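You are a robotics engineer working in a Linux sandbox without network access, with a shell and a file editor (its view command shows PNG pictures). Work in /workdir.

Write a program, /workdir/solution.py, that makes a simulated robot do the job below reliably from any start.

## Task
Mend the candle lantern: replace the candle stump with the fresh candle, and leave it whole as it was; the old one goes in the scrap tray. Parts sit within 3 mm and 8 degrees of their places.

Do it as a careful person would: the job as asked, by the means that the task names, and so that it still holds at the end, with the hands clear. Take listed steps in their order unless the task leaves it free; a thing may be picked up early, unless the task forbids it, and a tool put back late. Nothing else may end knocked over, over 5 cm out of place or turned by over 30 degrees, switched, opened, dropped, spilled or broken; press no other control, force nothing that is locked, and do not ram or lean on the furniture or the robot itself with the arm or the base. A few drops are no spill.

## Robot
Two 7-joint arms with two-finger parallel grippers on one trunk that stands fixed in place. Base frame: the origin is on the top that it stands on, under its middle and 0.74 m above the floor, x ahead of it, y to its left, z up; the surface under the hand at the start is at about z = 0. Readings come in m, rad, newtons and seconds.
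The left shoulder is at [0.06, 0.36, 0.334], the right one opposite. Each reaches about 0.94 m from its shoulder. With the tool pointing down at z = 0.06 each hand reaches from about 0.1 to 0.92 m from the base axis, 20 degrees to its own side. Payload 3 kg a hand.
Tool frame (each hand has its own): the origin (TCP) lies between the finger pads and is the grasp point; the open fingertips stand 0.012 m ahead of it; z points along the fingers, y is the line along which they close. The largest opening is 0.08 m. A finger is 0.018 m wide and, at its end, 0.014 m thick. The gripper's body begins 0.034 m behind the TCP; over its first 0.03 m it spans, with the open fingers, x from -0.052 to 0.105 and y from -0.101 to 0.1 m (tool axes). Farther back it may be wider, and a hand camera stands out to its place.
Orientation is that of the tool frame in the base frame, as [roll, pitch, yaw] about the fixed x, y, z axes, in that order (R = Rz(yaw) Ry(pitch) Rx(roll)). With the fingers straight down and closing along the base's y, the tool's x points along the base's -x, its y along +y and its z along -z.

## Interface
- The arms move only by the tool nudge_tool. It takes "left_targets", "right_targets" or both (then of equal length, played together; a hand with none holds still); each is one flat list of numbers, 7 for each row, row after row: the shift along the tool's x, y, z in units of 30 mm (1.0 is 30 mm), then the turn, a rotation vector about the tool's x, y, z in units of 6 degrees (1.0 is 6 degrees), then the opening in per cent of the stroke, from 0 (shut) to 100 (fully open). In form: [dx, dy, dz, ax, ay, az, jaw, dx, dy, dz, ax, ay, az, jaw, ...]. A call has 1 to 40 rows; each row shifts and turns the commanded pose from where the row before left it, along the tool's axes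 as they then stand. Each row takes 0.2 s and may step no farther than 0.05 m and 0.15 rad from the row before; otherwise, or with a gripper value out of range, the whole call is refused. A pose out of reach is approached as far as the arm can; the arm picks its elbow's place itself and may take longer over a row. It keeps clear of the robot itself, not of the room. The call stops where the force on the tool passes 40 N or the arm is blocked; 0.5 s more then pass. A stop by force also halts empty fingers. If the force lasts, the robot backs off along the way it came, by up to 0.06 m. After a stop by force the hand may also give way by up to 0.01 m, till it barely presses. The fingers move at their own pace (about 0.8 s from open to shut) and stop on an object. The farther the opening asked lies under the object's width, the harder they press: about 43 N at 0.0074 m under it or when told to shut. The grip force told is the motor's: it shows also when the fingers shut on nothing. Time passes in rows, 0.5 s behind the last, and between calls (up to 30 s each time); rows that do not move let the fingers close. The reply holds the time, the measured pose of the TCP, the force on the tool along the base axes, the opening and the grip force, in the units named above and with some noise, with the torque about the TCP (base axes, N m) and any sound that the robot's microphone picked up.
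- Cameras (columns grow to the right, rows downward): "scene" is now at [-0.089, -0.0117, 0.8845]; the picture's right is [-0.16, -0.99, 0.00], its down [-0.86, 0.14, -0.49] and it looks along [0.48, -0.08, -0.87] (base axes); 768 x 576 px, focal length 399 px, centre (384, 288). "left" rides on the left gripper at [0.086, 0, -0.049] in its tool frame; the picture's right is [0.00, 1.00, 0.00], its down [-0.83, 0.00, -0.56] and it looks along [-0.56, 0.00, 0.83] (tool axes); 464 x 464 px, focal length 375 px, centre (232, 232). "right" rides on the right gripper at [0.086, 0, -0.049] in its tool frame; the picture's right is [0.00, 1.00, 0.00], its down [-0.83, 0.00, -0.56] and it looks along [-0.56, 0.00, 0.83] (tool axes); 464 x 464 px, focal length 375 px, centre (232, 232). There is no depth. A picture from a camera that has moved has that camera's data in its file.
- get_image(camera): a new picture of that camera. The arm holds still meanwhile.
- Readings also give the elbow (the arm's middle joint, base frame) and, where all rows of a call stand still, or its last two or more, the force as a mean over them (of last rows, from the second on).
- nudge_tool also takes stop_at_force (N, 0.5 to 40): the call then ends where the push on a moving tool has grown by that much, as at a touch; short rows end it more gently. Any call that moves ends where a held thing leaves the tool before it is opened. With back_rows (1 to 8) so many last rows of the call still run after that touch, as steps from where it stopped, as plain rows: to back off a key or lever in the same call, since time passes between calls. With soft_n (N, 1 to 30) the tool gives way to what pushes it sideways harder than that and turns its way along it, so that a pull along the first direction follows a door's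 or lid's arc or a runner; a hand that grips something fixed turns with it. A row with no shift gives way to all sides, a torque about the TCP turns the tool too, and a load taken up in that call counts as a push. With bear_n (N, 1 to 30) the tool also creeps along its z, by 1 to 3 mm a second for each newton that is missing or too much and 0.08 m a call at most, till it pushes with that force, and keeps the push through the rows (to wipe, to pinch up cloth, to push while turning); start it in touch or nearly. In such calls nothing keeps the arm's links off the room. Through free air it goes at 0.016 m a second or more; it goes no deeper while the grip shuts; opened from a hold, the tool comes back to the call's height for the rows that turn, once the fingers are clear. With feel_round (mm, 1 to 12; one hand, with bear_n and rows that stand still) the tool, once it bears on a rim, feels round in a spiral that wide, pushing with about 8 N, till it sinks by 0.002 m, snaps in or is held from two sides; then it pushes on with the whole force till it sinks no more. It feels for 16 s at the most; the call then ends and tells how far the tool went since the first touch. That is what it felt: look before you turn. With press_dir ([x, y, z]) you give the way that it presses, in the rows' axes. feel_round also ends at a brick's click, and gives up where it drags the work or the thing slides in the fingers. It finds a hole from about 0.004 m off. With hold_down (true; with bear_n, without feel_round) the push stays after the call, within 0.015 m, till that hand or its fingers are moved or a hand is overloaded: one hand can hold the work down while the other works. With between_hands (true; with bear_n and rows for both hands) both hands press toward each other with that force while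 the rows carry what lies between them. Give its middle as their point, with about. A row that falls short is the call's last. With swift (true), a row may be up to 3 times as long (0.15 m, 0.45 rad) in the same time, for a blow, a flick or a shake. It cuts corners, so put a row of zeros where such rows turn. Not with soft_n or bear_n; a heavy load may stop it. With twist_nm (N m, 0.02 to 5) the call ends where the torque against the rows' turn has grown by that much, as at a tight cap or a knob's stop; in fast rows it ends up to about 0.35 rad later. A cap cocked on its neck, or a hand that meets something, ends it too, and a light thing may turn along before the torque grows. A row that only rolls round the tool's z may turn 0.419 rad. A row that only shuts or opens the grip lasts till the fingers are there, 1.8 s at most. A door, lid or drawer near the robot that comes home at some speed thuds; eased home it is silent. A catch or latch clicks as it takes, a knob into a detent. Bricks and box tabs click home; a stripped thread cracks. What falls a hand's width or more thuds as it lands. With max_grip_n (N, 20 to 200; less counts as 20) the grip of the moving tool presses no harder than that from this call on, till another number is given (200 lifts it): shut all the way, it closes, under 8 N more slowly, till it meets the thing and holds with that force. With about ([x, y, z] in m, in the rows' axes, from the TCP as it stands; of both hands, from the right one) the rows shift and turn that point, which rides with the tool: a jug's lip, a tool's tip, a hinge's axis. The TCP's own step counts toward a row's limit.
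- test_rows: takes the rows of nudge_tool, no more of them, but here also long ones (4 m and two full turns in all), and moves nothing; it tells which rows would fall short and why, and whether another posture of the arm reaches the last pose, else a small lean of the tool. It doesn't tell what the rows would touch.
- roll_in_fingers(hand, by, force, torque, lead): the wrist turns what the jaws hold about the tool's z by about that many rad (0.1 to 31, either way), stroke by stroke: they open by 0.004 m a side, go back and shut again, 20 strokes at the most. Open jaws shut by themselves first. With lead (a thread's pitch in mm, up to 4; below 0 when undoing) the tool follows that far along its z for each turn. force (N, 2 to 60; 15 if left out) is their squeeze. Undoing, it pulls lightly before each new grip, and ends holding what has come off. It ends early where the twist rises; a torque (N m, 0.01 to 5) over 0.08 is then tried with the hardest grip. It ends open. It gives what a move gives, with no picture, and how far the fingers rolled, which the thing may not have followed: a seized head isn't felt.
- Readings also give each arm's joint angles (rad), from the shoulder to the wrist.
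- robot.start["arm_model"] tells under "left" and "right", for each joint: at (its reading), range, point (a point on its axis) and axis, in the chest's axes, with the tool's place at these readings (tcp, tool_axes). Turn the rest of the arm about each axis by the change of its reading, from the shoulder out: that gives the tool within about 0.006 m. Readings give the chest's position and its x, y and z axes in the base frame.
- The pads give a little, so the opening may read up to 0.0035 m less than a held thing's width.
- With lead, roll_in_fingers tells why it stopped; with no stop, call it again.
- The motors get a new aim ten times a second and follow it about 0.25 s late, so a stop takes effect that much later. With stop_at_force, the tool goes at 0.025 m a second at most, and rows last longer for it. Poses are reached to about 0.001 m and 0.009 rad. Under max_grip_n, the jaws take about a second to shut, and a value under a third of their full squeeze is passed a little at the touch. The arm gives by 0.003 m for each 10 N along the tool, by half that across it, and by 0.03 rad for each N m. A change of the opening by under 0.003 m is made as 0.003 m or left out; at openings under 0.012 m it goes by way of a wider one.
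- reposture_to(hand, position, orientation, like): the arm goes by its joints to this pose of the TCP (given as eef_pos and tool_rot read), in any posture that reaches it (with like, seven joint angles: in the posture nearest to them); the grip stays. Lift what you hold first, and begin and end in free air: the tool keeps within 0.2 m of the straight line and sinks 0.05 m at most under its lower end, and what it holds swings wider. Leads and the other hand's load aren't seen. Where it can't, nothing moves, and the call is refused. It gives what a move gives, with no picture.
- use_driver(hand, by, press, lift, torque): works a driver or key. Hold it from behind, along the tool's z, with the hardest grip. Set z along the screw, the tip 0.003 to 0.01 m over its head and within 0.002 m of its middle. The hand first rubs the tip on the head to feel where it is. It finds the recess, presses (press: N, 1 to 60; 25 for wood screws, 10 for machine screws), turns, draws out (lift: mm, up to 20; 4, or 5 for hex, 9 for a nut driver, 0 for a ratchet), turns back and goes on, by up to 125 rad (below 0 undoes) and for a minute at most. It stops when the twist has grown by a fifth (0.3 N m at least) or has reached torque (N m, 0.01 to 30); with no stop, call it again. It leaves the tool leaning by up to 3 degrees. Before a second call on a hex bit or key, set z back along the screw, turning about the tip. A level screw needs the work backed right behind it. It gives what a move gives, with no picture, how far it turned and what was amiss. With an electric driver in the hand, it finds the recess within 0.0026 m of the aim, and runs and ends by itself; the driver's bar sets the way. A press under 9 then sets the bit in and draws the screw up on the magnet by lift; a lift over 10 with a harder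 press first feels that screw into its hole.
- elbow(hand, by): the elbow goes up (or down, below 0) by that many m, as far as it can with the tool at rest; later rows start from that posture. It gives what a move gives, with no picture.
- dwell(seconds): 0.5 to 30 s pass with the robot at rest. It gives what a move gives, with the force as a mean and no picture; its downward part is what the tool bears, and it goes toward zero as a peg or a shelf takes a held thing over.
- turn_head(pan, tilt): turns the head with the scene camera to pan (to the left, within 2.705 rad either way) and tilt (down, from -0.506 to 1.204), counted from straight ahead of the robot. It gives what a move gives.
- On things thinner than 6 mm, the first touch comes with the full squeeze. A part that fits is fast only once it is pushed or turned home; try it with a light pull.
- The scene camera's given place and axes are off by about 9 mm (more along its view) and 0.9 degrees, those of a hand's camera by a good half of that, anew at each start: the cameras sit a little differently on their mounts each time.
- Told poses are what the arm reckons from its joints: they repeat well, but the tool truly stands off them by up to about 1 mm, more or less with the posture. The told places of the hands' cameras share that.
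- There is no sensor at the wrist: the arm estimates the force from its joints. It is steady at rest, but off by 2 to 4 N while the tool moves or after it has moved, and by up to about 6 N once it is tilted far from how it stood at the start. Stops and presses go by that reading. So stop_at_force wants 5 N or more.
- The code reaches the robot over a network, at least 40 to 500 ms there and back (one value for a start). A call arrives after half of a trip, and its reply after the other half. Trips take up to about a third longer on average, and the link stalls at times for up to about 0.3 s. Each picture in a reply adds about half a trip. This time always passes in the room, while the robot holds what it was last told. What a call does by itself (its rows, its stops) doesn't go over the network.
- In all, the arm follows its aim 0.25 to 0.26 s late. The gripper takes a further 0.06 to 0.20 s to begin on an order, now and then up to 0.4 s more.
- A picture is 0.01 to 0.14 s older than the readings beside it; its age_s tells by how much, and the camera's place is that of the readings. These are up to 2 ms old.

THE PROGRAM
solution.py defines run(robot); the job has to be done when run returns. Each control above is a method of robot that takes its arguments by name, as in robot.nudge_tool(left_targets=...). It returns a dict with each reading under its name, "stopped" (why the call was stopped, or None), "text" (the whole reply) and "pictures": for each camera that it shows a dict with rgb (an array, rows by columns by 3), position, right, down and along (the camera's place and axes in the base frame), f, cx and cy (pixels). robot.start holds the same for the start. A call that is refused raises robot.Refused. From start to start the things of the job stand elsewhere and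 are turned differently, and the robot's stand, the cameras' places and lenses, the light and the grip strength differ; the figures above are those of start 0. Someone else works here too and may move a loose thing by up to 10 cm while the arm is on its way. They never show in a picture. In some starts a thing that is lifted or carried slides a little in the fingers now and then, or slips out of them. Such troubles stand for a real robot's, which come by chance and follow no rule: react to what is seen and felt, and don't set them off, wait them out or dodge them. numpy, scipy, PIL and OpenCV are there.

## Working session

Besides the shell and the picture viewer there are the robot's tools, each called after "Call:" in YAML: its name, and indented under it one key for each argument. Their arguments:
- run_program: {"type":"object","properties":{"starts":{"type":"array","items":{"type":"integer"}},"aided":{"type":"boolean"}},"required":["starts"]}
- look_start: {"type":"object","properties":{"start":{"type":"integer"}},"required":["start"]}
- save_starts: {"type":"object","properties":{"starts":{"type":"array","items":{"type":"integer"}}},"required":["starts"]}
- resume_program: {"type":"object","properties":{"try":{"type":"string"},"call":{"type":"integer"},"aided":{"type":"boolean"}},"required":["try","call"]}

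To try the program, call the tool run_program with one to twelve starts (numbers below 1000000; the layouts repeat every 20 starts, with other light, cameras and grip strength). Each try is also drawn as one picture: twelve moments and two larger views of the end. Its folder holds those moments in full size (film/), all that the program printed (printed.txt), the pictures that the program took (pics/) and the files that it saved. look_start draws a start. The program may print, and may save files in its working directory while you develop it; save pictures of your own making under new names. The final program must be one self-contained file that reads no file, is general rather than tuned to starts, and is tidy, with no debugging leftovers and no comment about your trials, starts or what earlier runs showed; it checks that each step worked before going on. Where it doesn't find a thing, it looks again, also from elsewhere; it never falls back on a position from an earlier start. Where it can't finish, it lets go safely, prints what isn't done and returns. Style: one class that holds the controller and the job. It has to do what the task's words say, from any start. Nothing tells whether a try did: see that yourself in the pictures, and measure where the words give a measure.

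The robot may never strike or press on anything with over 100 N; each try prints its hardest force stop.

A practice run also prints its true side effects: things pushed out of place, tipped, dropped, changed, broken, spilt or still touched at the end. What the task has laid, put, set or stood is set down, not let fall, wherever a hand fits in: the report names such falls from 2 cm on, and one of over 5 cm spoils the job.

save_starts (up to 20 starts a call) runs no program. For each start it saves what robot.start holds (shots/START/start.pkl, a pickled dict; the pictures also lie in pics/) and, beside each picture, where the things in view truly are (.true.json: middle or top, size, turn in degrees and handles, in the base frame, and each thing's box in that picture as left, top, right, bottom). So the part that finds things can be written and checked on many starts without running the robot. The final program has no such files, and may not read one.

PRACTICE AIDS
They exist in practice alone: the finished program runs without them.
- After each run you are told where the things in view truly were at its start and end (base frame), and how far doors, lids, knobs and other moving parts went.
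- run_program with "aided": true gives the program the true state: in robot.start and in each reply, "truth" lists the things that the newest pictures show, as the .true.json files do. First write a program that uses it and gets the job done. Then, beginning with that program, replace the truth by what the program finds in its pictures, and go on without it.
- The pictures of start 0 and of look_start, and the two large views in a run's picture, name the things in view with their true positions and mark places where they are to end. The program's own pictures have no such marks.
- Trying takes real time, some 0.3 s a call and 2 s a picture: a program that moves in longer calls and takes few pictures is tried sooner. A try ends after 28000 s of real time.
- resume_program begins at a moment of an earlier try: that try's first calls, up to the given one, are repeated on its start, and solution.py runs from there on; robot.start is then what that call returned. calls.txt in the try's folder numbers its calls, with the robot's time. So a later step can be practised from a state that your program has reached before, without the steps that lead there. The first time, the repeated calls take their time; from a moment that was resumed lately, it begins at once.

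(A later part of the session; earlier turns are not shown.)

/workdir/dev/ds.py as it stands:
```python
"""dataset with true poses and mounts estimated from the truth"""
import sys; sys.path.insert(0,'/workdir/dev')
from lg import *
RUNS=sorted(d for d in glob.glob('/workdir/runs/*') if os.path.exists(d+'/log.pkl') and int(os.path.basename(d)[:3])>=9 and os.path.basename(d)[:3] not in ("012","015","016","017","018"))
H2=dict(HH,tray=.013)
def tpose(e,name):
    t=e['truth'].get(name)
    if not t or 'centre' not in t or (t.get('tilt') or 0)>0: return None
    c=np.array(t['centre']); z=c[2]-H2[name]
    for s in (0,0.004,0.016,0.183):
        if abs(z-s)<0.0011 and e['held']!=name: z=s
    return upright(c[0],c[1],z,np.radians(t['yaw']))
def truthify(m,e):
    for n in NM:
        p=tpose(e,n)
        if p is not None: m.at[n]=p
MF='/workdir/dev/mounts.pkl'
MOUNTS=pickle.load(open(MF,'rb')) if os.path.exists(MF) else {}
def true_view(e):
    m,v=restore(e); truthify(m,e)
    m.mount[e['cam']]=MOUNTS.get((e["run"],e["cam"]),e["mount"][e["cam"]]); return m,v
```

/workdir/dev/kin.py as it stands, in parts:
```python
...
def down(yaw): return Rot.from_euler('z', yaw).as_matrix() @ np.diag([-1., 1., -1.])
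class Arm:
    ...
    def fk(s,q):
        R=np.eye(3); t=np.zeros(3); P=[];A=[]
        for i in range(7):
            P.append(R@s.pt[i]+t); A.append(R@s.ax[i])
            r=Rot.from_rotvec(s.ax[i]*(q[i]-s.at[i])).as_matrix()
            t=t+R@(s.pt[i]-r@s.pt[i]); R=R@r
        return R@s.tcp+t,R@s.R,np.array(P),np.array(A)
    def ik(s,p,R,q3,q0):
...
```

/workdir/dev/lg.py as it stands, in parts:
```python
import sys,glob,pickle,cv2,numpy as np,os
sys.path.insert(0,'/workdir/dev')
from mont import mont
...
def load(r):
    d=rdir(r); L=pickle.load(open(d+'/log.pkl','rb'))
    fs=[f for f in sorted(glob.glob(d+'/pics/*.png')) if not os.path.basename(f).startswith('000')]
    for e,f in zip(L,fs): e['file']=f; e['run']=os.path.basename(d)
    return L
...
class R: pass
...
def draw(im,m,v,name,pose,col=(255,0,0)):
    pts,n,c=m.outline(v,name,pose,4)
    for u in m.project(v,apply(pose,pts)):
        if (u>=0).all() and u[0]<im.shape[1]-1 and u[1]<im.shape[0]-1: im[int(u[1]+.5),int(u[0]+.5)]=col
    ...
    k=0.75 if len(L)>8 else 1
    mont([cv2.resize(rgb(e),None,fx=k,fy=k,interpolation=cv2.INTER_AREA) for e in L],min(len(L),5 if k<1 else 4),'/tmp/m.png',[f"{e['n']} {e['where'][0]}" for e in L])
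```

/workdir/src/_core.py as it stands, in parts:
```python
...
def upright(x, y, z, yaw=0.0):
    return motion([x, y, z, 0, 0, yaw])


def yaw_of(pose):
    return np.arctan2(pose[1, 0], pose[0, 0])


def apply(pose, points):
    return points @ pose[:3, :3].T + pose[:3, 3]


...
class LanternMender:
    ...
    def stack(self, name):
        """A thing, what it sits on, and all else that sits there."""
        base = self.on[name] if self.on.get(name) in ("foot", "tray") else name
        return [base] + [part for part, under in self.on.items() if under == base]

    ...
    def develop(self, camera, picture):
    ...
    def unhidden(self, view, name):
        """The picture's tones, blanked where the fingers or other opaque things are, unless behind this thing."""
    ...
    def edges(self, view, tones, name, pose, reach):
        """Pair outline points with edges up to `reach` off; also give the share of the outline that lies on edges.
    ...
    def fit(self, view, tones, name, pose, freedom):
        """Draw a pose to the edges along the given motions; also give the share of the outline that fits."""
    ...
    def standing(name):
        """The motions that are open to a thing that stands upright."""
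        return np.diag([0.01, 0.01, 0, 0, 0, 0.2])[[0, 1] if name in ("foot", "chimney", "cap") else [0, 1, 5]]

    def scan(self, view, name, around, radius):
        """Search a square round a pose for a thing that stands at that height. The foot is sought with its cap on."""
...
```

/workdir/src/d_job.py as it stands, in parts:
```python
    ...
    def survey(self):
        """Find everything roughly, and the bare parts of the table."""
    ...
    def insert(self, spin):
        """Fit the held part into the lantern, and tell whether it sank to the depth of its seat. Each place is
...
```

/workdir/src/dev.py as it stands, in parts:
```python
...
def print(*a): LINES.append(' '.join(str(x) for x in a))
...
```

```bash
cd /workdir && mv dev/mont.py dev/seq.py && cat > dev/mont.py <<'E'
import cv2,numpy as np
def mont(ims,cols,path,labels=None):
    h=max(i.shape[0] for i in ims); w=max(i.shape[1] for i in ims); out=[]
    for k,im in enumerate(ims):
        t=np.zeros((h,w,3),np.uint8); t[:im.shape[0],:im.shape[1]]=im
        if labels: cv2.putText(t,str(labels[k]),(5,18),0,0.55,(255,0,0),2)
        out.append(t)
    while len(out)%cols: out.append(np.zeros_like(out[0]))
    cv2.imwrite(path,np.vstack([np.hstack(out[i:i+cols]) for i in range(0,len(out),cols)])[...,::-1])
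E
cat > dev/rp.py <<'E'
# replay helpers for runs without a log
import sys; sys.path.insert(0,'/workdir/dev')
from lg import *
import json
def mender():
    r=R(); r.start=pickle.load(open('/workdir/shots/0/start.pkl','rb')); r.start=dict(r.start); return LanternMender(r)
def view(m,run,tag,gap=0.08):
    f=f'/workdir/runs/{run}/pics/{tag}'; p=json.load(open(f+'.json')); p['rgb']=cv2.imread(f+'.png')[...,::-1].copy(); cam=tag.split('_')[1]
    if cam!='scene':
        Rc=np.stack([p['right'],p['down'],p['along']],1); Rt=np.stack([[0,1,0],[-.83,0,-.56],[-.56,0,.83]],1); Rt=Rt/np.linalg.norm(Rt,axis=0)
        Rw=Rotation.from_matrix(Rc@Rt.T); m.hand=cam; m.reading=dict(m.reading)
        m.reading[cam+'_eef_pos']=np.array(p['position'])-Rw.apply([.086,0,-.049]); m.reading[cam+'_tool_rot']=Rw.as_euler('xyz'); m.reading[cam+'_finger_gap']=gap
    v=m.develop(cam,p); v['rgb']=p['rgb']; return v
E
cat > /tmp/a.py <<'E'
import sys; sys.path.insert(0,'/workdir/dev')
from rp import *
run='031_start4017'
m=mender(); v0=view(m,run,'011_scene'); m.overview=lambda pan=0: v0; m.survey()
print({k:p[:3,3]*1000 for k,p in m.at.items()}, yaw_of(m.at['leaflet']))
v=view(m,run,'017_left'); t=m.unhidden(v,'foot')
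p,s=m.fit(v,t,'foot',m.at['foot'],m.standing('foot')); print('fit',p[:3,3]*1000,s)
q,r=m.scan(v,'foot',m.at['foot'],0.13); print('scan',q[:3,3]*1000,r,[len(m.edges(v,t,'foot',g,1)[0][1]) for g in (p,q)])
T=upright(.326,.063,0); u,w=m.fit(v,t,'lantern',T,m.standing('foot')); print('true',u[:3,3]*1000,w)
a=v['rgb'].copy(); draw(a,m,v,'lantern',m.at['foot'],(0,0,255)); draw(a,m,v,'foot',p,(0,255,0)); draw(a,m,v,'lantern',q)
b=v['rgb'].copy(); b[np.isnan(t[...,0])]//=3; draw(b,m,v,'lantern',u)
c=np.dstack([((v['tones'][...,3]-np.median(v['tones'][...,0]))*300+100).clip(0,255).astype(np.uint8)]*3)
mont([a,b,c],3,'/tmp/m.png')
E
timeout 300 python3 /tmp/a.py
```

```text
{'leaflet': array([551.71, -85.36,   0.  ]), 'foot': array([307.9 ,  53.26,   0.  ]), 'cap': array([307.9 ,  53.26, 183.  ]), 'chimney': array([307.9 ,  53.26,  16.  ]), 'stump': array([307.9 ,  53.26,  16.  ]), 'tray': array([ 287.61, -271.43,    0.  ]), 'candle': array([436.22, 377.63,   0.  ])} -1.8082013996955142
fit [300.64  50.75   0.  ] 0.05384615384615385
scan [393.77 -69.86   0.  ] 0.5287356321839081 [14, 73]
true [331.47  62.24   0.  ] 0.4187192118226601
```

View /tmp/m.png

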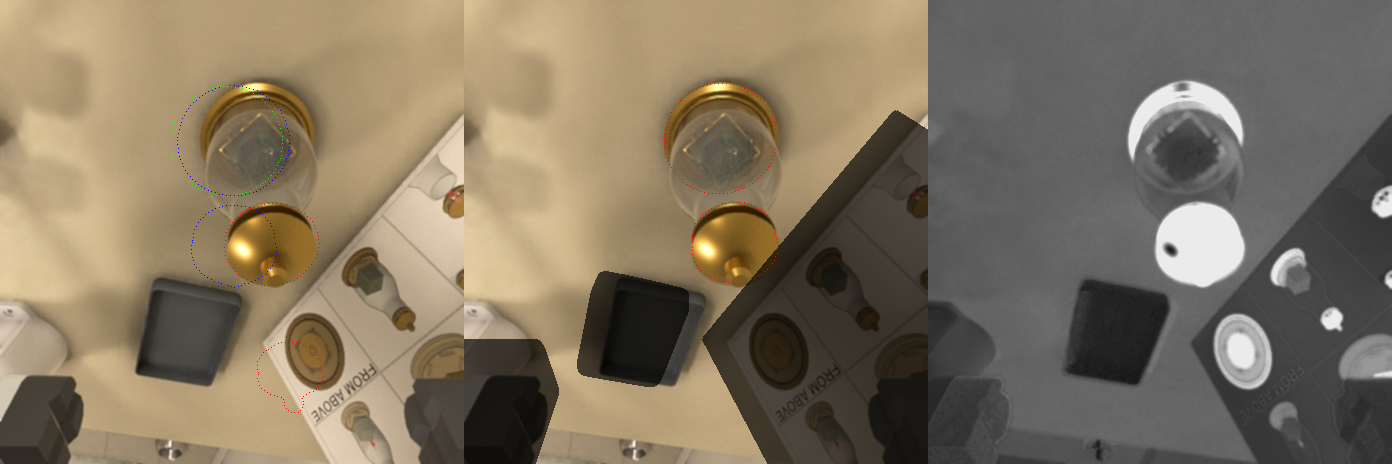

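```bash
cd /workdir && python3 dev/seq.py 031_start4019 30 54 6 300; grep -n "" runs/031_start4019/calls.txt | awk '{printf "%s", ($4=="nudge_tool"?".":($4=="dwell"?"D":($4=="get_image"?"I":"r")))}' | fold -w 200
```

```text
124 ['123_left', '126_left', '130_left', '135_left', '139_left', '147_left', '158_right', '162_right', '166_right', '171_right', '173_right', '176_right', '189_right', '192_right', '196_right', '200_right', '209_right', '212_right', '214_right', '217_right', '220_right', '228_right', '231_right', '235_right']
..r..rrIr...rI.I.I.I.I.I.I..I..I.....Ir.I.D.....I.I..I..I....I.I.D....I.I...r...I.I.I.I.I.Ir.rI.I..I..I....I..I.D....I...r...rIr..I..I....I.I..I......D....I..I..I...I....D...I.I.I..I..I.......I.I...I.
.....D....Ir.Ir...I....I...D....I.I.I...I..I....I..D...I.I.I.I.I..I..I....I.I.D....I.I.I.Ir.Ir..I...I.I.I.I..I...I.I.I.I..I..I......I.I.I.I...rrI.rr...rI.I.Ir.I...rrI.rr...rI..I...I...I...I...I...I.I.
Ir.I...rrI.rr...rI...I...I...I...I...I...I.I.Ir.I...rrI.rr...rI..I..
```

View /workdir/pics/mont.png

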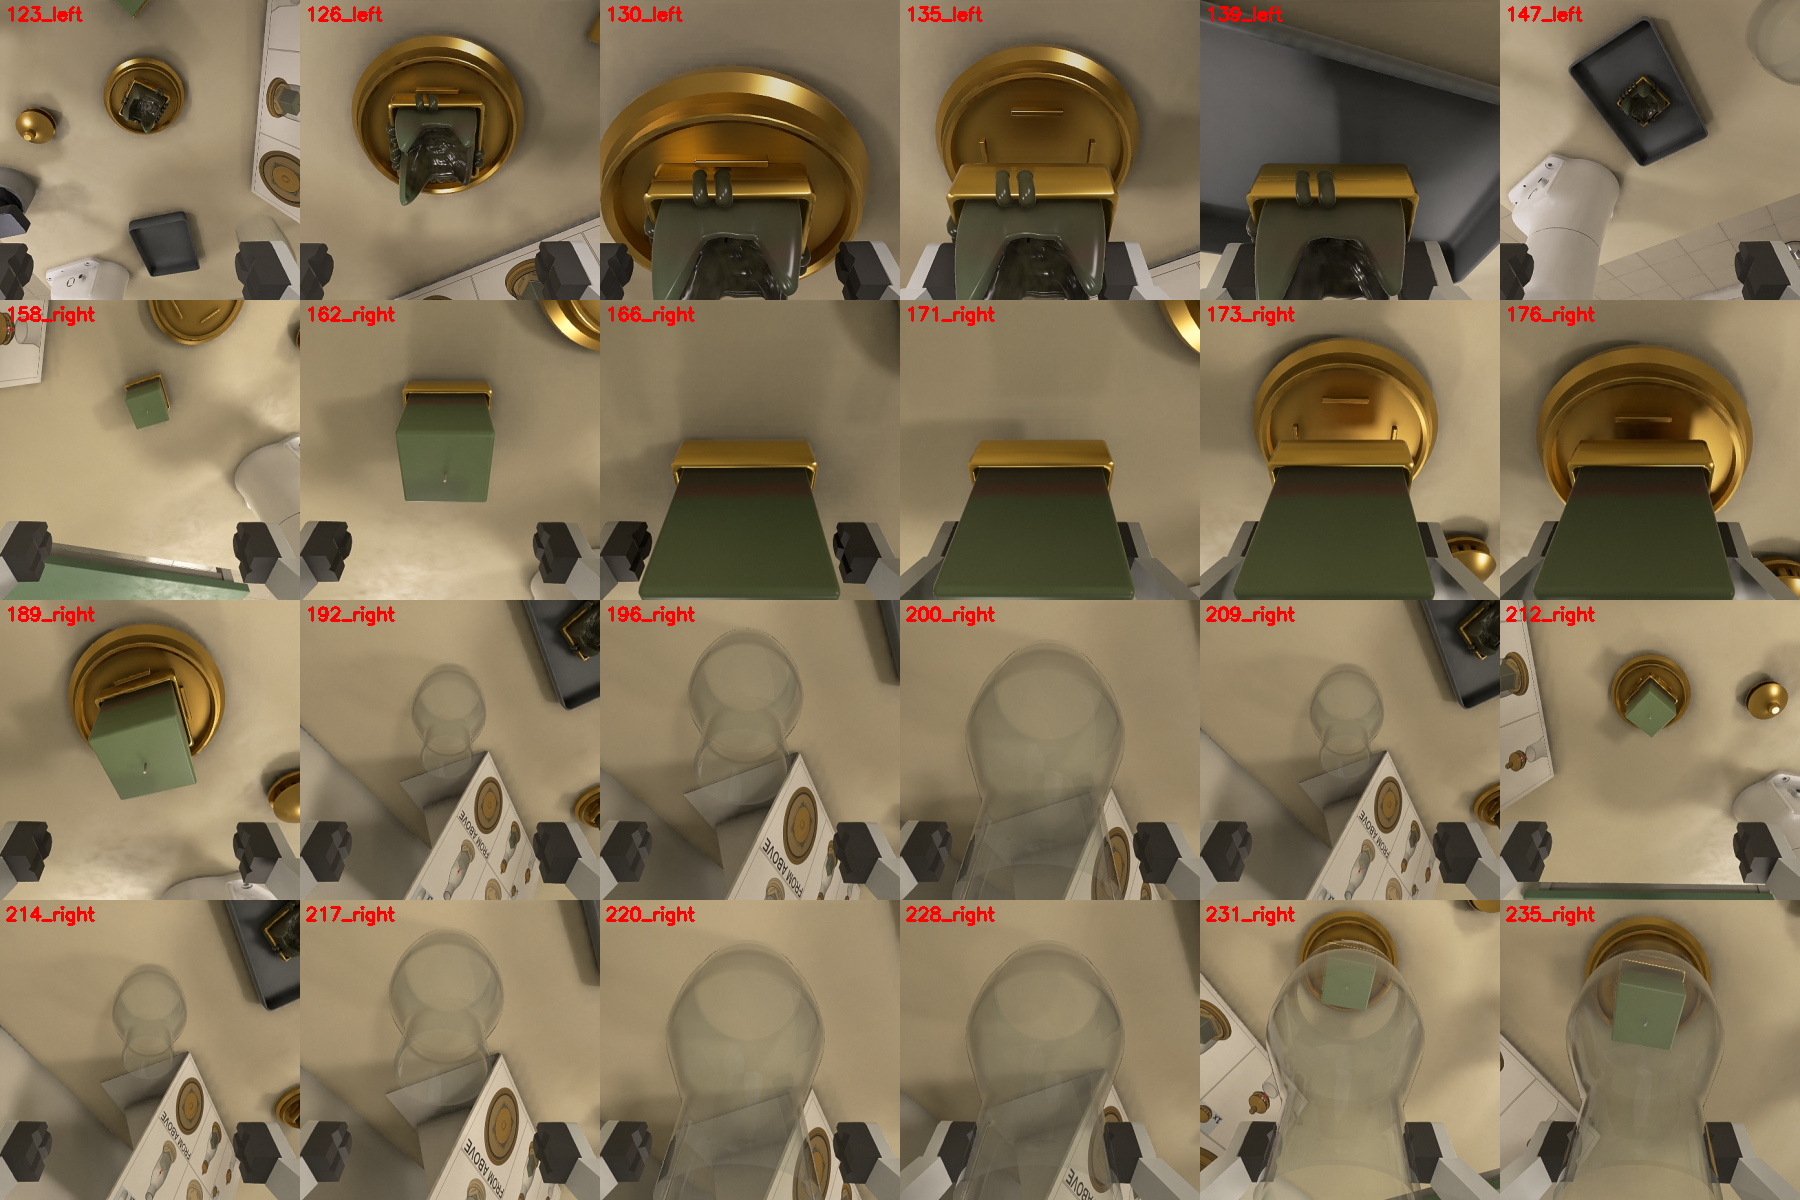

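```bash
cd /workdir && python3 dev/seq.py 031_start4019 55 85 6 300
```

```text
124 ['251_right', '256_right', '261_right', '271_right', '273_right', '275_right', '279_right', '283_right', '288_right', '295_right', '297_right', '299_right', '302_right', '304_right', '307_right', '310_right', '315_right', '317_right', '325_right', '327_right', '329_right', '331_right', '334_right', '339_right', '343_right', '345_right', '347_right', '349_right', '352_right', '357_right']
```

View /workdir/pics/mont.png

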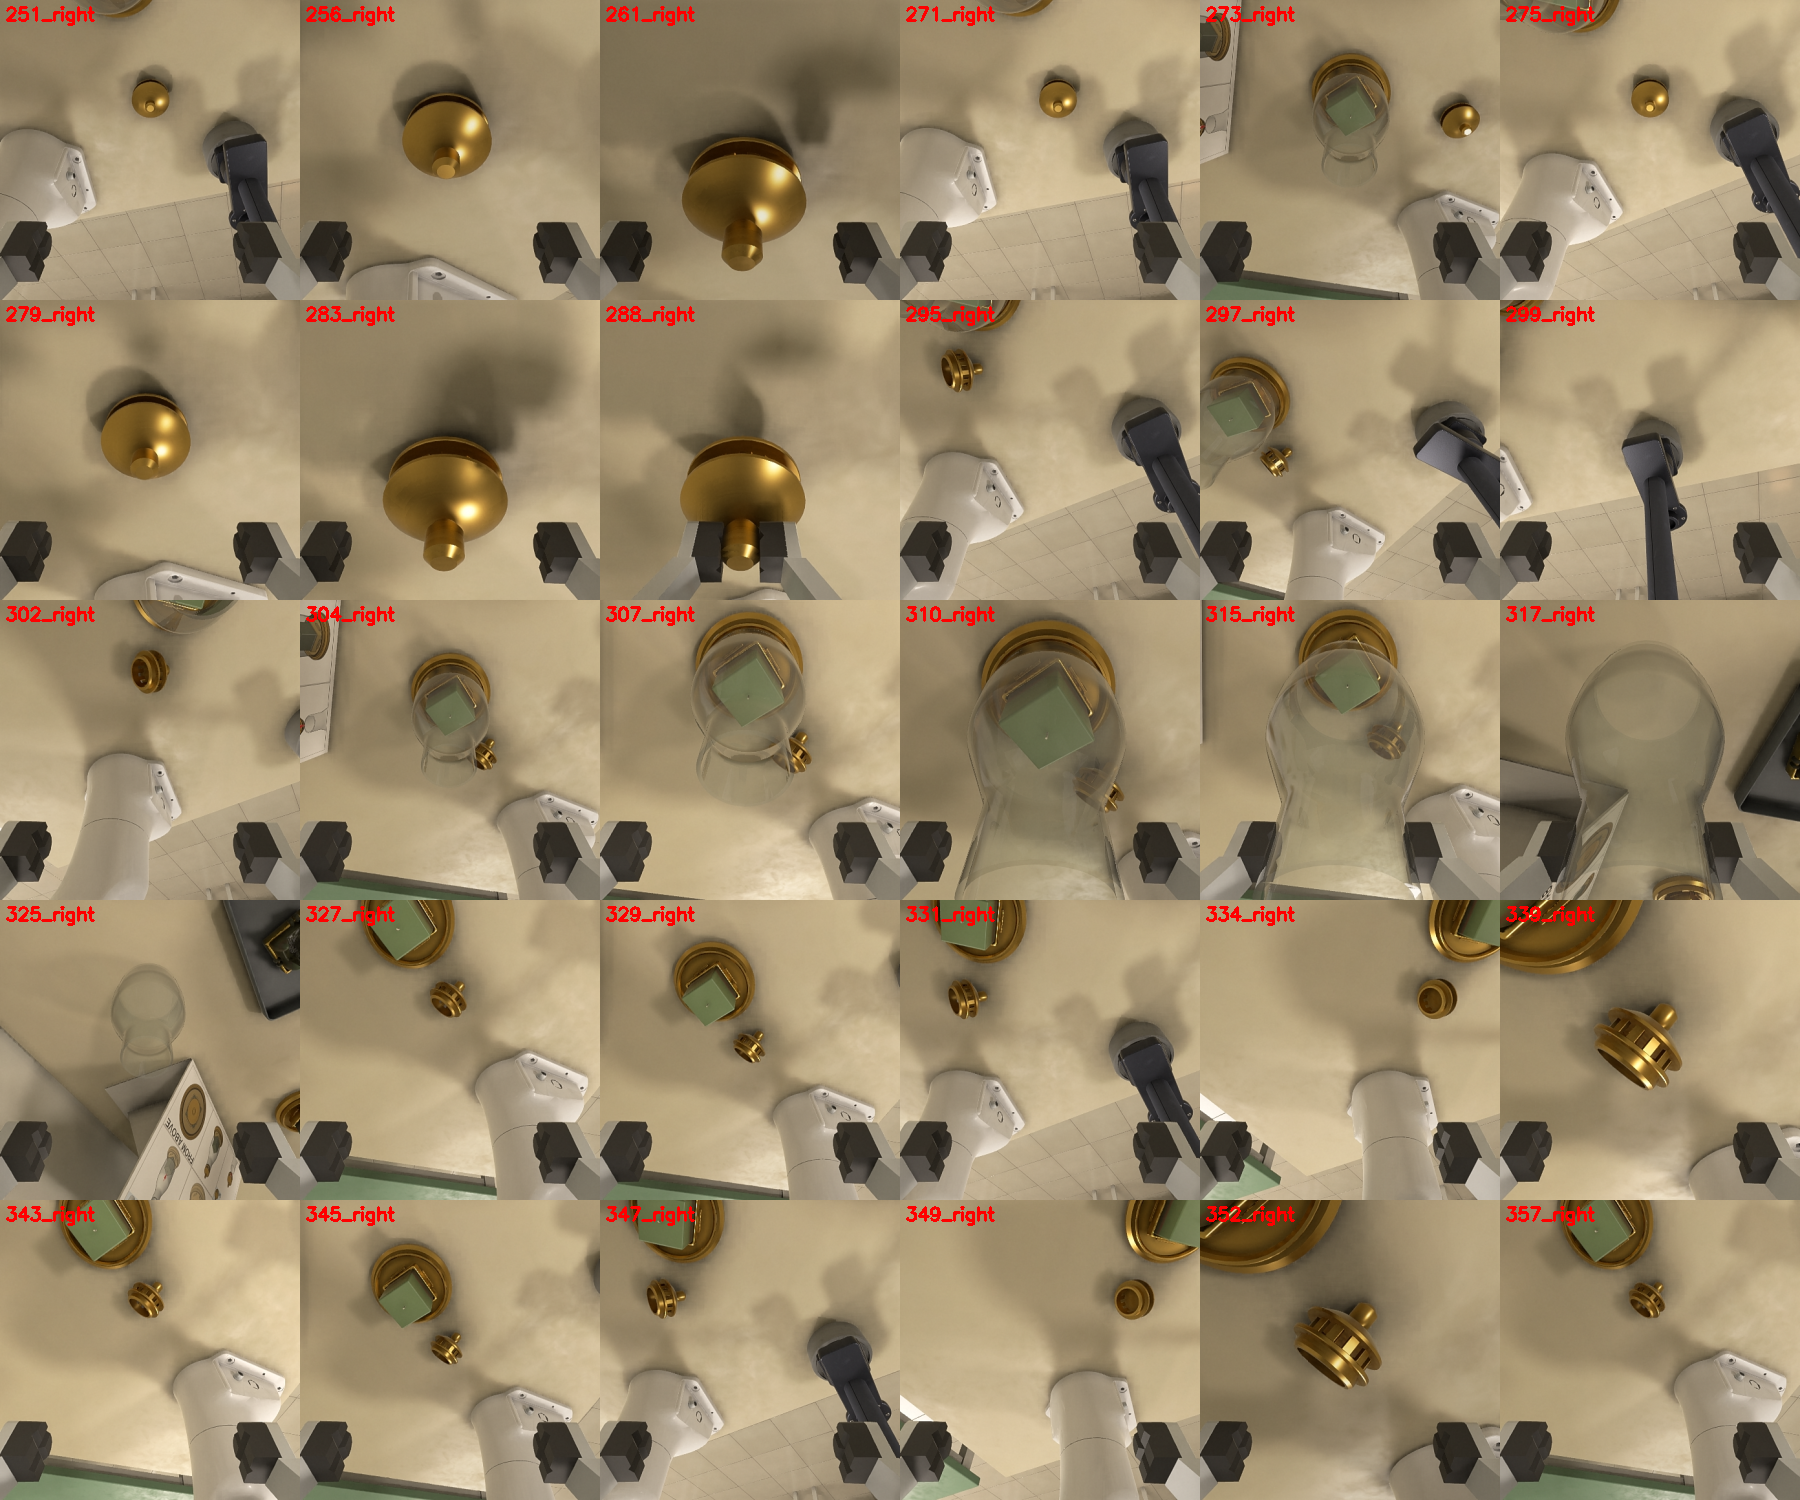

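```bash
cd /workdir && python3 - <<'E'
import glob,re,collections,pickle,os
c=collections.Counter(); n=0; ns=0
for d in sorted(glob.glob('runs/0[123]*_start*')):
    f=d+'/dev.txt' if os.path.exists(d+'/dev.txt') else d+'/printed.txt'
    if not os.path.exists(f): continue
    T=open(f).read()
    if 'to the' not in T and 'whole again' not in T: continue
    n+=1; s=re.findall(r'the (\w+) slipped out',T); c.update(s); ns+=bool(s)
    bad='whole again' not in T
    tl=''
    if os.path.exists(d+'/log.pkl'):
        try:
            L=pickle.load(open(d+'/log.pkl','rb')); mx=collections.defaultdict(set)
            for e in L:
                for k,t in e['truth'].items():
                    if t.get('tilt',0)>12 and k!='leaflet' and e['held']!=k: mx[k].add(t['tilt'])
            tl=dict(mx) or ''
        except Exception: pass
    if (s and bad) or tl: print(d[5:],s,'FAILED'*bad,tl)
print(n,ns,c)
E
head -30 dev/fall3.py
```

```text
010_start5 ['cap', 'cap', 'candle'] FAILED 
014_start100 ['cap'] FAILED 
019_start112 ['stump']  {'stump': {26}}
020_start114 ['stump', 'stump', 'candle'] FAILED 
020_start115 ['chimney'] FAILED {'chimney': {104}}
020_start116 ['stump', 'stump', 'candle', 'chimney'] FAILED {'stump': {21, 14}, 'chimney': {93}}
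020_start117 ['stump'] FAILED 
020_start118 ['stump', 'stump'] FAILED {'stump': {29}}
020_start119 ['stump'] FAILED {'stump': {29}}
021_start120 ['stump', 'stump', 'candle', 'cap'] FAILED {'stump': {20, 30}, 'cap': {130}}
021_start121 ['stump', 'stump', 'candle', 'cap'] FAILED {'cap': {130}}
021_start123 ['stump', 'stump', 'stump', 'stump', 'candle', 'cap'] FAILED {'cap': {129, 130}}
021_start124 ['stump', 'stump', 'candle'] FAILED {'stump': {38}, 'candle': {95}}
021_start125 ['stump', 'stump', 'candle'] FAILED {'stump': {24}, 'candle': {95}}
022_start127 [] FAILED {'candle': {95}}
022_start133 [] FAILED {'candle': {90}}
031_start4019 ['chimney', 'cap', 'cap'] FAILED 
134 35 Counter({'stump': 31, 'cap': 17, 'chimney': 11, 'candle': 10})
import sys; sys.path.insert(0,'/workdir/dev')
from ds import *
import time
from multiprocessing import Pool
def cases():
    out=[]
    for d in sorted(sum((glob.glob(f'runs/{r}_*') for r in sys.argv[1:]),[])):
        if not os.path.exists(d+'/log.pkl'): continue
        L=load(d)
        for i in range(1,len(L)):
            n=L[i-1]['held']
            if n and not L[i]['held'] and L[i-1]['where'][0]=='pick' and L[i]['cam']!='scene' and n in L[i]['truth']: out.append((d,i,n))
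    return out
def one(c):
    d,i,n=c; e=load(d)[i]; m,v=restore(e); t=e['truth'][n]; m.handled={n,'cap','chimney'}
    if 'centre' not in t: return ''
    tc=np.array(t['centre']); m.settle(n); b=np.linalg.norm(m.at[n][:2,3]-tc[:2]); t0=time.time(); ok=m.spot(v,n); m.settle(n); p=m.at[n]
    return f"{d[5:]} {e['n']:3} {n[:4]} t{t['tilt']:2} off{b*1000:3.0f} {ok} {m.on[n]} {(apply(p,np.array([0,0,HH[n]]))-tc)*1000} t{np.degrees(np.arccos(min(1,p[2,2]))):2.0f} y{np.degrees(wrap(yaw_of(p)-np.radians(t['yaw']),np.pi/2)):3.0f} {time.time()-t0:.0f}s"
if __name__=='__main__':
    np.set_printoptions(formatter={'float':lambda x:f'{x:3.0f}'})
    with Pool(2) as P:
        for r in P.imap(one,cases()): print(r)
```

```bash
cd /workdir && cat mkx.sh mkc.sh; cat dev/kin.py; ls src; python3 - <<'E'
import pickle
s=pickle.load(open('shots/0/start.pkl','rb'))
for j in s['arm_model']['left']['joints'] if 'joints' in s['arm_model']['left'] else [s['arm_model']['left']]: print(j)
E
```

```text
#!/bin/sh
cd /workdir; ./mk.sh >/dev/null; (cat solution.py; echo "$3"; sed "s/RUN/$1/; s/CALL/$2/" src/x2.py) > /tmp/s.py; mv /tmp/s.py solution.py
#!/bin/sh
cd /workdir; ./mk.sh >/dev/null; (cat solution.py; echo "CHAOS = lambda rng: $1"; cat src/chaos.py) > /tmp/s.py; mv /tmp/s.py solution.py; python3 -c "import ast;ast.parse(open('solution.py').read())"
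import numpy as np, pickle
from scipy.spatial.transform import Rotation as Rot
np.set_printoptions(precision=3, suppress=True, linewidth=200)
def down(yaw): return Rot.from_euler('z', yaw).as_matrix() @ np.diag([-1., 1., -1.])
class Arm:
    def __init__(s,m,chest):
        s.at=np.array(m['at']); s.rng=np.array(m['range']); s.pt=np.array(m['point'])+chest; s.ax=np.array(m['axis']); s.ax/=np.linalg.norm(s.ax,axis=1)[:,None]
        s.tcp=np.array(m['tcp'])+chest; s.R=np.array(m['tool_axes']).T
    def fk(s,q):
        R=np.eye(3); t=np.zeros(3); P=[];A=[]
        for i in range(7):
            P.append(R@s.pt[i]+t); A.append(R@s.ax[i])
            r=Rot.from_rotvec(s.ax[i]*(q[i]-s.at[i])).as_matrix()
            t=t+R@(s.pt[i]-r@s.pt[i]); R=R@r
        return R@s.tcp+t,R@s.R,np.array(P),np.array(A)
    def ik(s,p,R,q3,q0):
        q=np.array(q0,float); q[2]=q3
        idx=[0,1,3,4,5,6]
        for it in range(80):
            pp,RR,P,A=s.fk(q)
            e=np.r_[p-pp,0.3*Rot.from_matrix(R@RR.T).as_rotvec()]
            if np.linalg.norm(e)<2e-4: return q
            J=np.vstack([np.cross(A,pp-P).T,0.3*A.T])[:,idx]
            dq=np.linalg.solve(J.T@J+1e-4*np.eye(6),J.T@e)
            q[idx]+=dq*min(1,0.4/np.abs(dq).max())
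            q=np.clip(q,s.rng[:,0],s.rng[:,1])
        return None
if __name__=='__main__':
    s=pickle.load(open('shots/0/start.pkl','rb'))
    a=Arm(s['arm_model']['right'],np.array(s['chest position']))
    for z in (0.03,0.17,0.3,0.42):
      for r in (0.15,0.2,0.22,0.25,0.28,0.3,0.33,0.4,0.5,0.6,0.7,0.75,0.78,0.8):
        out=[]
        for q3 in (0,0.5,1.0):
            q=a.ik(np.array([0.06+r,-0.36,z]),down(0),q3,a.at)
            out.append('None'.ljust(52) if q is None else str(q).ljust(52))
        print(z,r,*out)
_core.py
a_head.py
b_vision.py
c_motion.py
chaos.py
d_job.py
dev.py
e_run.py
x1.py
x2.py
{'at': [0.29583, -0.15725, 0.09425, 2.00381, 0.01414, 1.29277, 0.38275], 'range': [[-2.86234, 2.86234], [-1.72788, 1.72788], [-2.86234, 2.86234], [0.10472, 3.03687], [-2.86234, 2.86234], [-0.57596, 3.12414], [-3.64774, 2.07694]], 'point': [[0.06, 0.36, 0.0], [0.06, 0.36, 0.0], [0.0127, 0.3744, 0.3121], [0.088, 0.3434, 0.325], [0.4508, 0.1951, 0.2995], [0.4508, 0.1951, 0.2995], [0.5326, 0.1621, 0.1927]], 'axis': [[0.0, 0.0, -1.0], [0.2915, 0.9566, 0.0], [0.1498, -0.0457, -0.9877], [0.3791, 0.9252, 0.0147], [-0.8917, 0.361, 0.273], [0.3756, 0.9268, 0.0012], [-0.0019, -0.0005, 1.0]], 'slides': [False, False, False, False, False, False, False], 'tcp': [0.5327, 0.1621, 0.0927], 'tool_axes': [[-1.0, 0.0023, -0.0019], [0.0023, 1.0, 0.0005], [0.0019, 0.0005, -1.0]]}
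```

```bash
cd /workdir && cat src/x*.py 2>/dev/null | head -60; cat dev/ds.py; sed -n 1,200p dev/sub.py
```

```text
np.set_printoptions(precision=3, suppress=True, linewidth=200)
def run(robot):
    m = LanternMender(robot)
    def rep(hand, x, y, z, yaw, b1=None):
        pose = upright(x, y, z, yaw); _, b, t = m.polar(hand, x, y, yaw)
        like = [float(-SIDE[hand] * b), .2, 0, 2.2, 0, .8, float(t)] if b1 is None else [float(-SIDE[hand] * b1), 0, float(-SIDE[hand] * (b - b1)), 0.9, 0, 2.3, float(t)]
        t0 = m.reading['time']
        try: m.call('reposture_to', hand=hand, position=[x, y, z], orientation=Rotation.from_matrix((pose @ DOWN)[:3, :3]).as_euler('xyz').tolist(), like=like)
        except RuntimeError as e: print(e)
        m.aim[hand] = m.pose(hand); print('rep', hand, np.array(like), m.reading[hand + '_joint angles'], m.reading['time'] - t0)
    def test(hand, goals):
        at = m.pose(hand); rows = []
        for g in goals:
            r = between(at @ DOWN, g @ DOWN); rows += [*r[:3] / .03, *r[3:] / np.radians(6), 100]; at = g
        r = robot.test_rows(**{hand + '_targets': [float(v) for v in rows]})
        t = r['text']; return 'ok' if 'every' in t else t.split('meet')[-1][:36]
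    m.swing('left', 0.21, 0.75, 0.74, 1.2); print(m.reading['left_joint angles'], m.pose('left')[:3, 3])
    m.swing('right', 0.33, -0.05, 0.35, -1.0); rep('right', 0.33, 0.05, 0.35, 1.0)
    for xy in ((0.109, 0.17), (0.194, 0.221), (0.223, 0.27)):
        rep('left', 0.21, 0.75, 0.74, 1.2, np.arctan2(xy[1] - .36, xy[0] - .06))
        for yaw in (0.5, 1.3, 2.1, 2.88):
            print(xy, yaw, [test('right', [upright(0.3, 0.05, z, yaw), upright(*xy, z, yaw)]) for z in (0.13, 0.23, 0.30, 0.36)])
    m.look('scene')
    m.swing('right', 0.21, 0.75, 0.74, 1.2)
    m.swing('left', 0.35, 0.0, 0.35, -1); rep('left', 0.35, -0.1, 0.35, -1)
    for xy in ((0.26, -0.375), (0.176, -0.206)):
        rep('right', 0.21, -0.75, 0.74, -1.2, np.arctan2(xy[1] + .36, xy[0] - .06))
        for yaw in (-0.5, -1.3, -2.1, -2.88):
            print(xy, yaw, [test('left', [upright(0.33, -0.2, z, yaw), upright(*xy, z, yaw)]) for z in (0.03, 0.13, 0.23, 0.32, 0.36)])
import pickle
def run(robot):
    d = Dev(robot)
    LL = pickle.load(open('/workdir/runs/RUN/log.pkl','rb'))
    e = [e for e in LL if e['n'] == CALL][0]
    d.at, d.on, d.held, d.grasp, d.mount, d.hand = e['at'], e['on'], e['held'], e['grasp'], e['mount'], e['hand']
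    d.jaw = 0.0; d.handled = {'cap','chimney','stump','candle'}
    d.spin = 0
    np.set_printoptions(precision=2)
    try:
        view = d.look(); d.spot_held(view); d.spot(view, 'foot', 0.01)
        spin = upright(0, 0, 0, np.round(wrap(yaw_of(d.at['candle']) - yaw_of(d.at['foot'])) / (np.pi / 2)) * np.pi / 2)
        def stance(above, x=0, y=0, yaw=0): return d.hand_at(d.seat('candle') @ spin, above) @ upright(x / 1000, y / 1000, 0, np.radians(yaw))
        for x, y, yaw in PATH:
            d.move(stance(0.007, x, y, yaw), step=0.004, within=0.0004, stop_at_force=14)
            a = between(stance(0), d.pose())
            d.follow([stance(0.0028, x, y, yaw)], step=0.001, stop_at_force=10.01)
            b = between(stance(0), d.pose())
            print('P', (x, y, yaw), a[:2] * 1000, b[:3] * 1000, np.degrees(b[3:]), 'FREE' if b[2] < 0.0039 else '')
            d.lift_to(stance(0.007)[2, 3], within=0.002)
        print(d.reading['truth'])
    except BaseException: print(traceback.format_exc())
    open('dev.txt', 'w').write('\n'.join(LINES) + '\n')
"""dataset with true poses and mounts estimated from the truth"""
import sys; sys.path.insert(0,'/workdir/dev')
from lg import *
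RUNS=sorted(d for d in glob.glob('/workdir/runs/*') if os.path.exists(d+'/log.pkl') and int(os.path.basename(d)[:3])>=9 and os.path.basename(d)[:3] not in ("012","015","016","017","018"))
H2=dict(HH,tray=.013)
def tpose(e,name):
    t=e['truth'].get(name)
    if not t or 'centre' not in t or (t.get('tilt') or 0)>0: return None
    c=np.array(t['centre']); z=c[2]-H2[name]
    for s in (0,0.004,0.016,0.183):
        if abs(z-s)<0.0011 and e['held']!=name: z=s
    return upright(c[0],c[1],z,np.radians(t['yaw']))
def truthify(m,e):
    for n in NM:
        p=tpose(e,n)
        if p is not None: m.at[n]=p
MF='/workdir/dev/mounts.pkl'
MOUNTS=pickle.load(open(MF,'rb')) if os.path.exists(MF) else {}
def true_view(e):
    m,v=restore(e); truthify(m,e)
    m.mount[e['cam']]=MOUNTS.get((e["run"],e["cam"]),e["mount"][e["cam"]]); return m,v
def sub(f,a,b,n=1):
    f='/workdir/src/'+f; s=open(f).read(); assert s.count(a)==n,(f,a,s.count(a)); open(f,'w').write(s.replace(a,b))

def between(f,a,b,new):
    f='/workdir/src/'+f; s=open(f).read(); i=s.index(a); j=s.index(b,i) if b else len(s); open(f,'w').write(s[:i]+new+s[j:])
```

```bash
cd /workdir && cat src/chaos.py; cat > /tmp/k.py <<'E'
import sys; sys.path.insert(0,'/workdir/dev')
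from kin import *
np.set_printoptions(precision=2)
s=pickle.load(open('shots/0/start.pkl','rb'))
a=Arm(s['arm_model']['left'],np.array(s['chest position']))
D=np.diag([-1.,1,-1])
for r in (0.4,0.5,0.6):
  for tw in (0,-0.8,-1.57,-2.2,-2.6,1.1):
    yaw=tw; p=np.array([0.06+r,0.36,0.03]); q0=a.ik(p,down(yaw),0,a.at); out=[]
    for seq in ((-10,-20,-28),(10,20,30,40,50,60)):
        q=q0
        for th in seq:
            R=Rot.from_euler('z',yaw).as_matrix()@Rot.from_euler('y',th,degrees=True).as_matrix()@D
            q=a.ik(p,R,0,q) if q is not None else None
        if q is None: out.append('None'); continue
        P=a.fk(q)[2]; out.append(f"{q} wrist z {P[5,2]:.2f}")
    print(r,tw,*out)
E
python3 /tmp/k.py
```

```text
# practice only: lets go of the held part at chosen places
class Chaos(Dev):
    def __init__(s, robot):
        super().__init__(robot)
        s.rng = np.random.default_rng(int(abs(robot.start['left_eef_pos'][0] * 1e4 + robot.start['right_eef_pos'][1] * 1e4 + robot.start['pictures']['scene']['rgb'][::50, ::50].sum())))
        s.todo = CHAOS(s.rng); s.goal = None; print('   chaos', s.todo)
    def place(s, goal):
        s.goal = goal; return super().place(goal)
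    def follow(s, goals, step=0.03, **g):
        for item in s.todo:
            name, goal, ref, lo, hi = item
            if s.held == name and s.goal == goal and len(goals) > 3:
                pts = [a @ motion(between(a, b) * f) for a, b in zip(goals, goals[1:]) for f in (0, .25, .5, .75)]
                if ref == 'foot': d = [np.linalg.norm((p - s.at['foot'])[:2, 3]) for p in pts]
                else: d = [(np.abs(between(s.at['tray'], p)[:2]) - (0.1, 0.065)).max() for p in pts]
                ok = [i for i, x in enumerate(d) if lo < x < hi]
                if ok:
                    i = s.rng.choice(ok); s.todo.remove(item)
                    super().follow(list(goals[:i // 4 + 1]) + [pts[i]], step)
                    print(f'   [{s.n}] CHAOS drop', item, round(d[i], 3), 'z', s.at[name][2, 3].round(3))
                    s.set_jaw(0.08); s.call('dwell', seconds=1.0); s.lift_to_plain = None
                    s.held = None; s.fell(name) if hasattr(s, 'fell') else s.settle(name)
                    raise RuntimeError(f'the {name} slipped out of the fingers')
        return super().follow(goals, step, **g)
Dev = Chaos
0.4 0 None [0.   0.76 0.   1.88 0.   1.55 0.  ] wrist z 0.21
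0.4 -0.8 [ 0.02  0.34  0.    2.57  1.93  0.36 -2.67] wrist z 0.25 [ 0.23  0.69  0.    2.04 -0.5   1.4  -0.22] wrist z 0.21
0.4 -1.57 [-0.08  0.35  0.    2.54  1.08  0.56 -2.67] wrist z 0.25 [ 0.35  0.54  0.    2.37 -1.11  1.14 -0.24] wrist z 0.21
0.4 -2.2 [-0.09  0.4   0.    2.44  0.56  0.72 -2.8 ] wrist z 0.25 [ 0.32  0.45  0.    2.6  -1.82  1.02 -0.11] wrist z 0.21
0.4 -2.6 [-0.07  0.42  0.    2.38  0.3   0.8  -2.93] wrist z 0.25 [ 0.24  0.41  0.    2.71 -2.35  1.03 -0.02] wrist z 0.21
0.4 1.1 None [-0.29  0.63  0.    2.16  0.71  1.3   0.26] wrist z 0.21
0.5 0 [ 0.    0.57  0.    2.56  0.   -0.48 -0.  ] wrist z 0.17 [0.   1.01 0.   1.37 0.   1.8  0.  ] wrist z 0.21
0.5 -0.8 [ 0.03  0.48  0.    2.32  1.64  0.33 -2.35] wrist z 0.24 [ 0.2   0.89  0.    1.63 -0.51  1.58 -0.33] wrist z 0.21
0.5 -1.57 [-0.08  0.51  0.    2.25  0.91  0.64 -2.46] wrist z 0.24 [ 0.29  0.68  0.    2.07 -1.1   1.19 -0.4 ] wrist z 0.20
0.5 -2.2 [-0.09  0.57  0.    2.1   0.48  0.87 -2.68] wrist z 0.25 [ 0.24  0.56  0.    2.34 -1.81  0.97 -0.28] wrist z 0.21
0.5 -2.6 [-0.06  0.61  0.    2.02  0.27  0.97 -2.86] wrist z 0.25 [ 0.15  0.51  0.    2.44 -2.36  0.9  -0.16] wrist z 0.21
0.5 1.1 None [-0.25  0.81  0.    1.81  0.71  1.43  0.39] wrist z 0.20
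0.6 0 [ 0.    0.68  0.    2.25  0.   -0.27 -0.  ] wrist z 0.17 None
0.6 -0.8 [ 0.02  0.64  0.    2.05  1.3   0.35 -2.01] wrist z 0.23 [ 0.19  1.21  0.    1.01 -0.54  1.84 -0.49] wrist z 0.20
0.6 -1.57 [-0.09  0.69  0.    1.9   0.76  0.75 -2.28] wrist z 0.24 [ 0.25  0.86  0.    1.71 -1.08  1.26 -0.58] wrist z 0.20
0.6 -2.2 [-0.09  0.78  0.    1.7   0.42  1.04 -2.58] wrist z 0.25 [ 0.18  0.7   0.    2.03 -1.76  0.92 -0.46] wrist z 0.20
0.6 -2.6 [-0.06  0.84  0.    1.58  0.24  1.18 -2.8 ] wrist z 0.25 [ 0.1   0.65  0.    2.13 -2.31  0.78 -0.31] wrist z 0.21
0.6 1.1 None [-0.23  1.05  0.    1.33  0.72  1.6   0.55] wrist z 0.20
```

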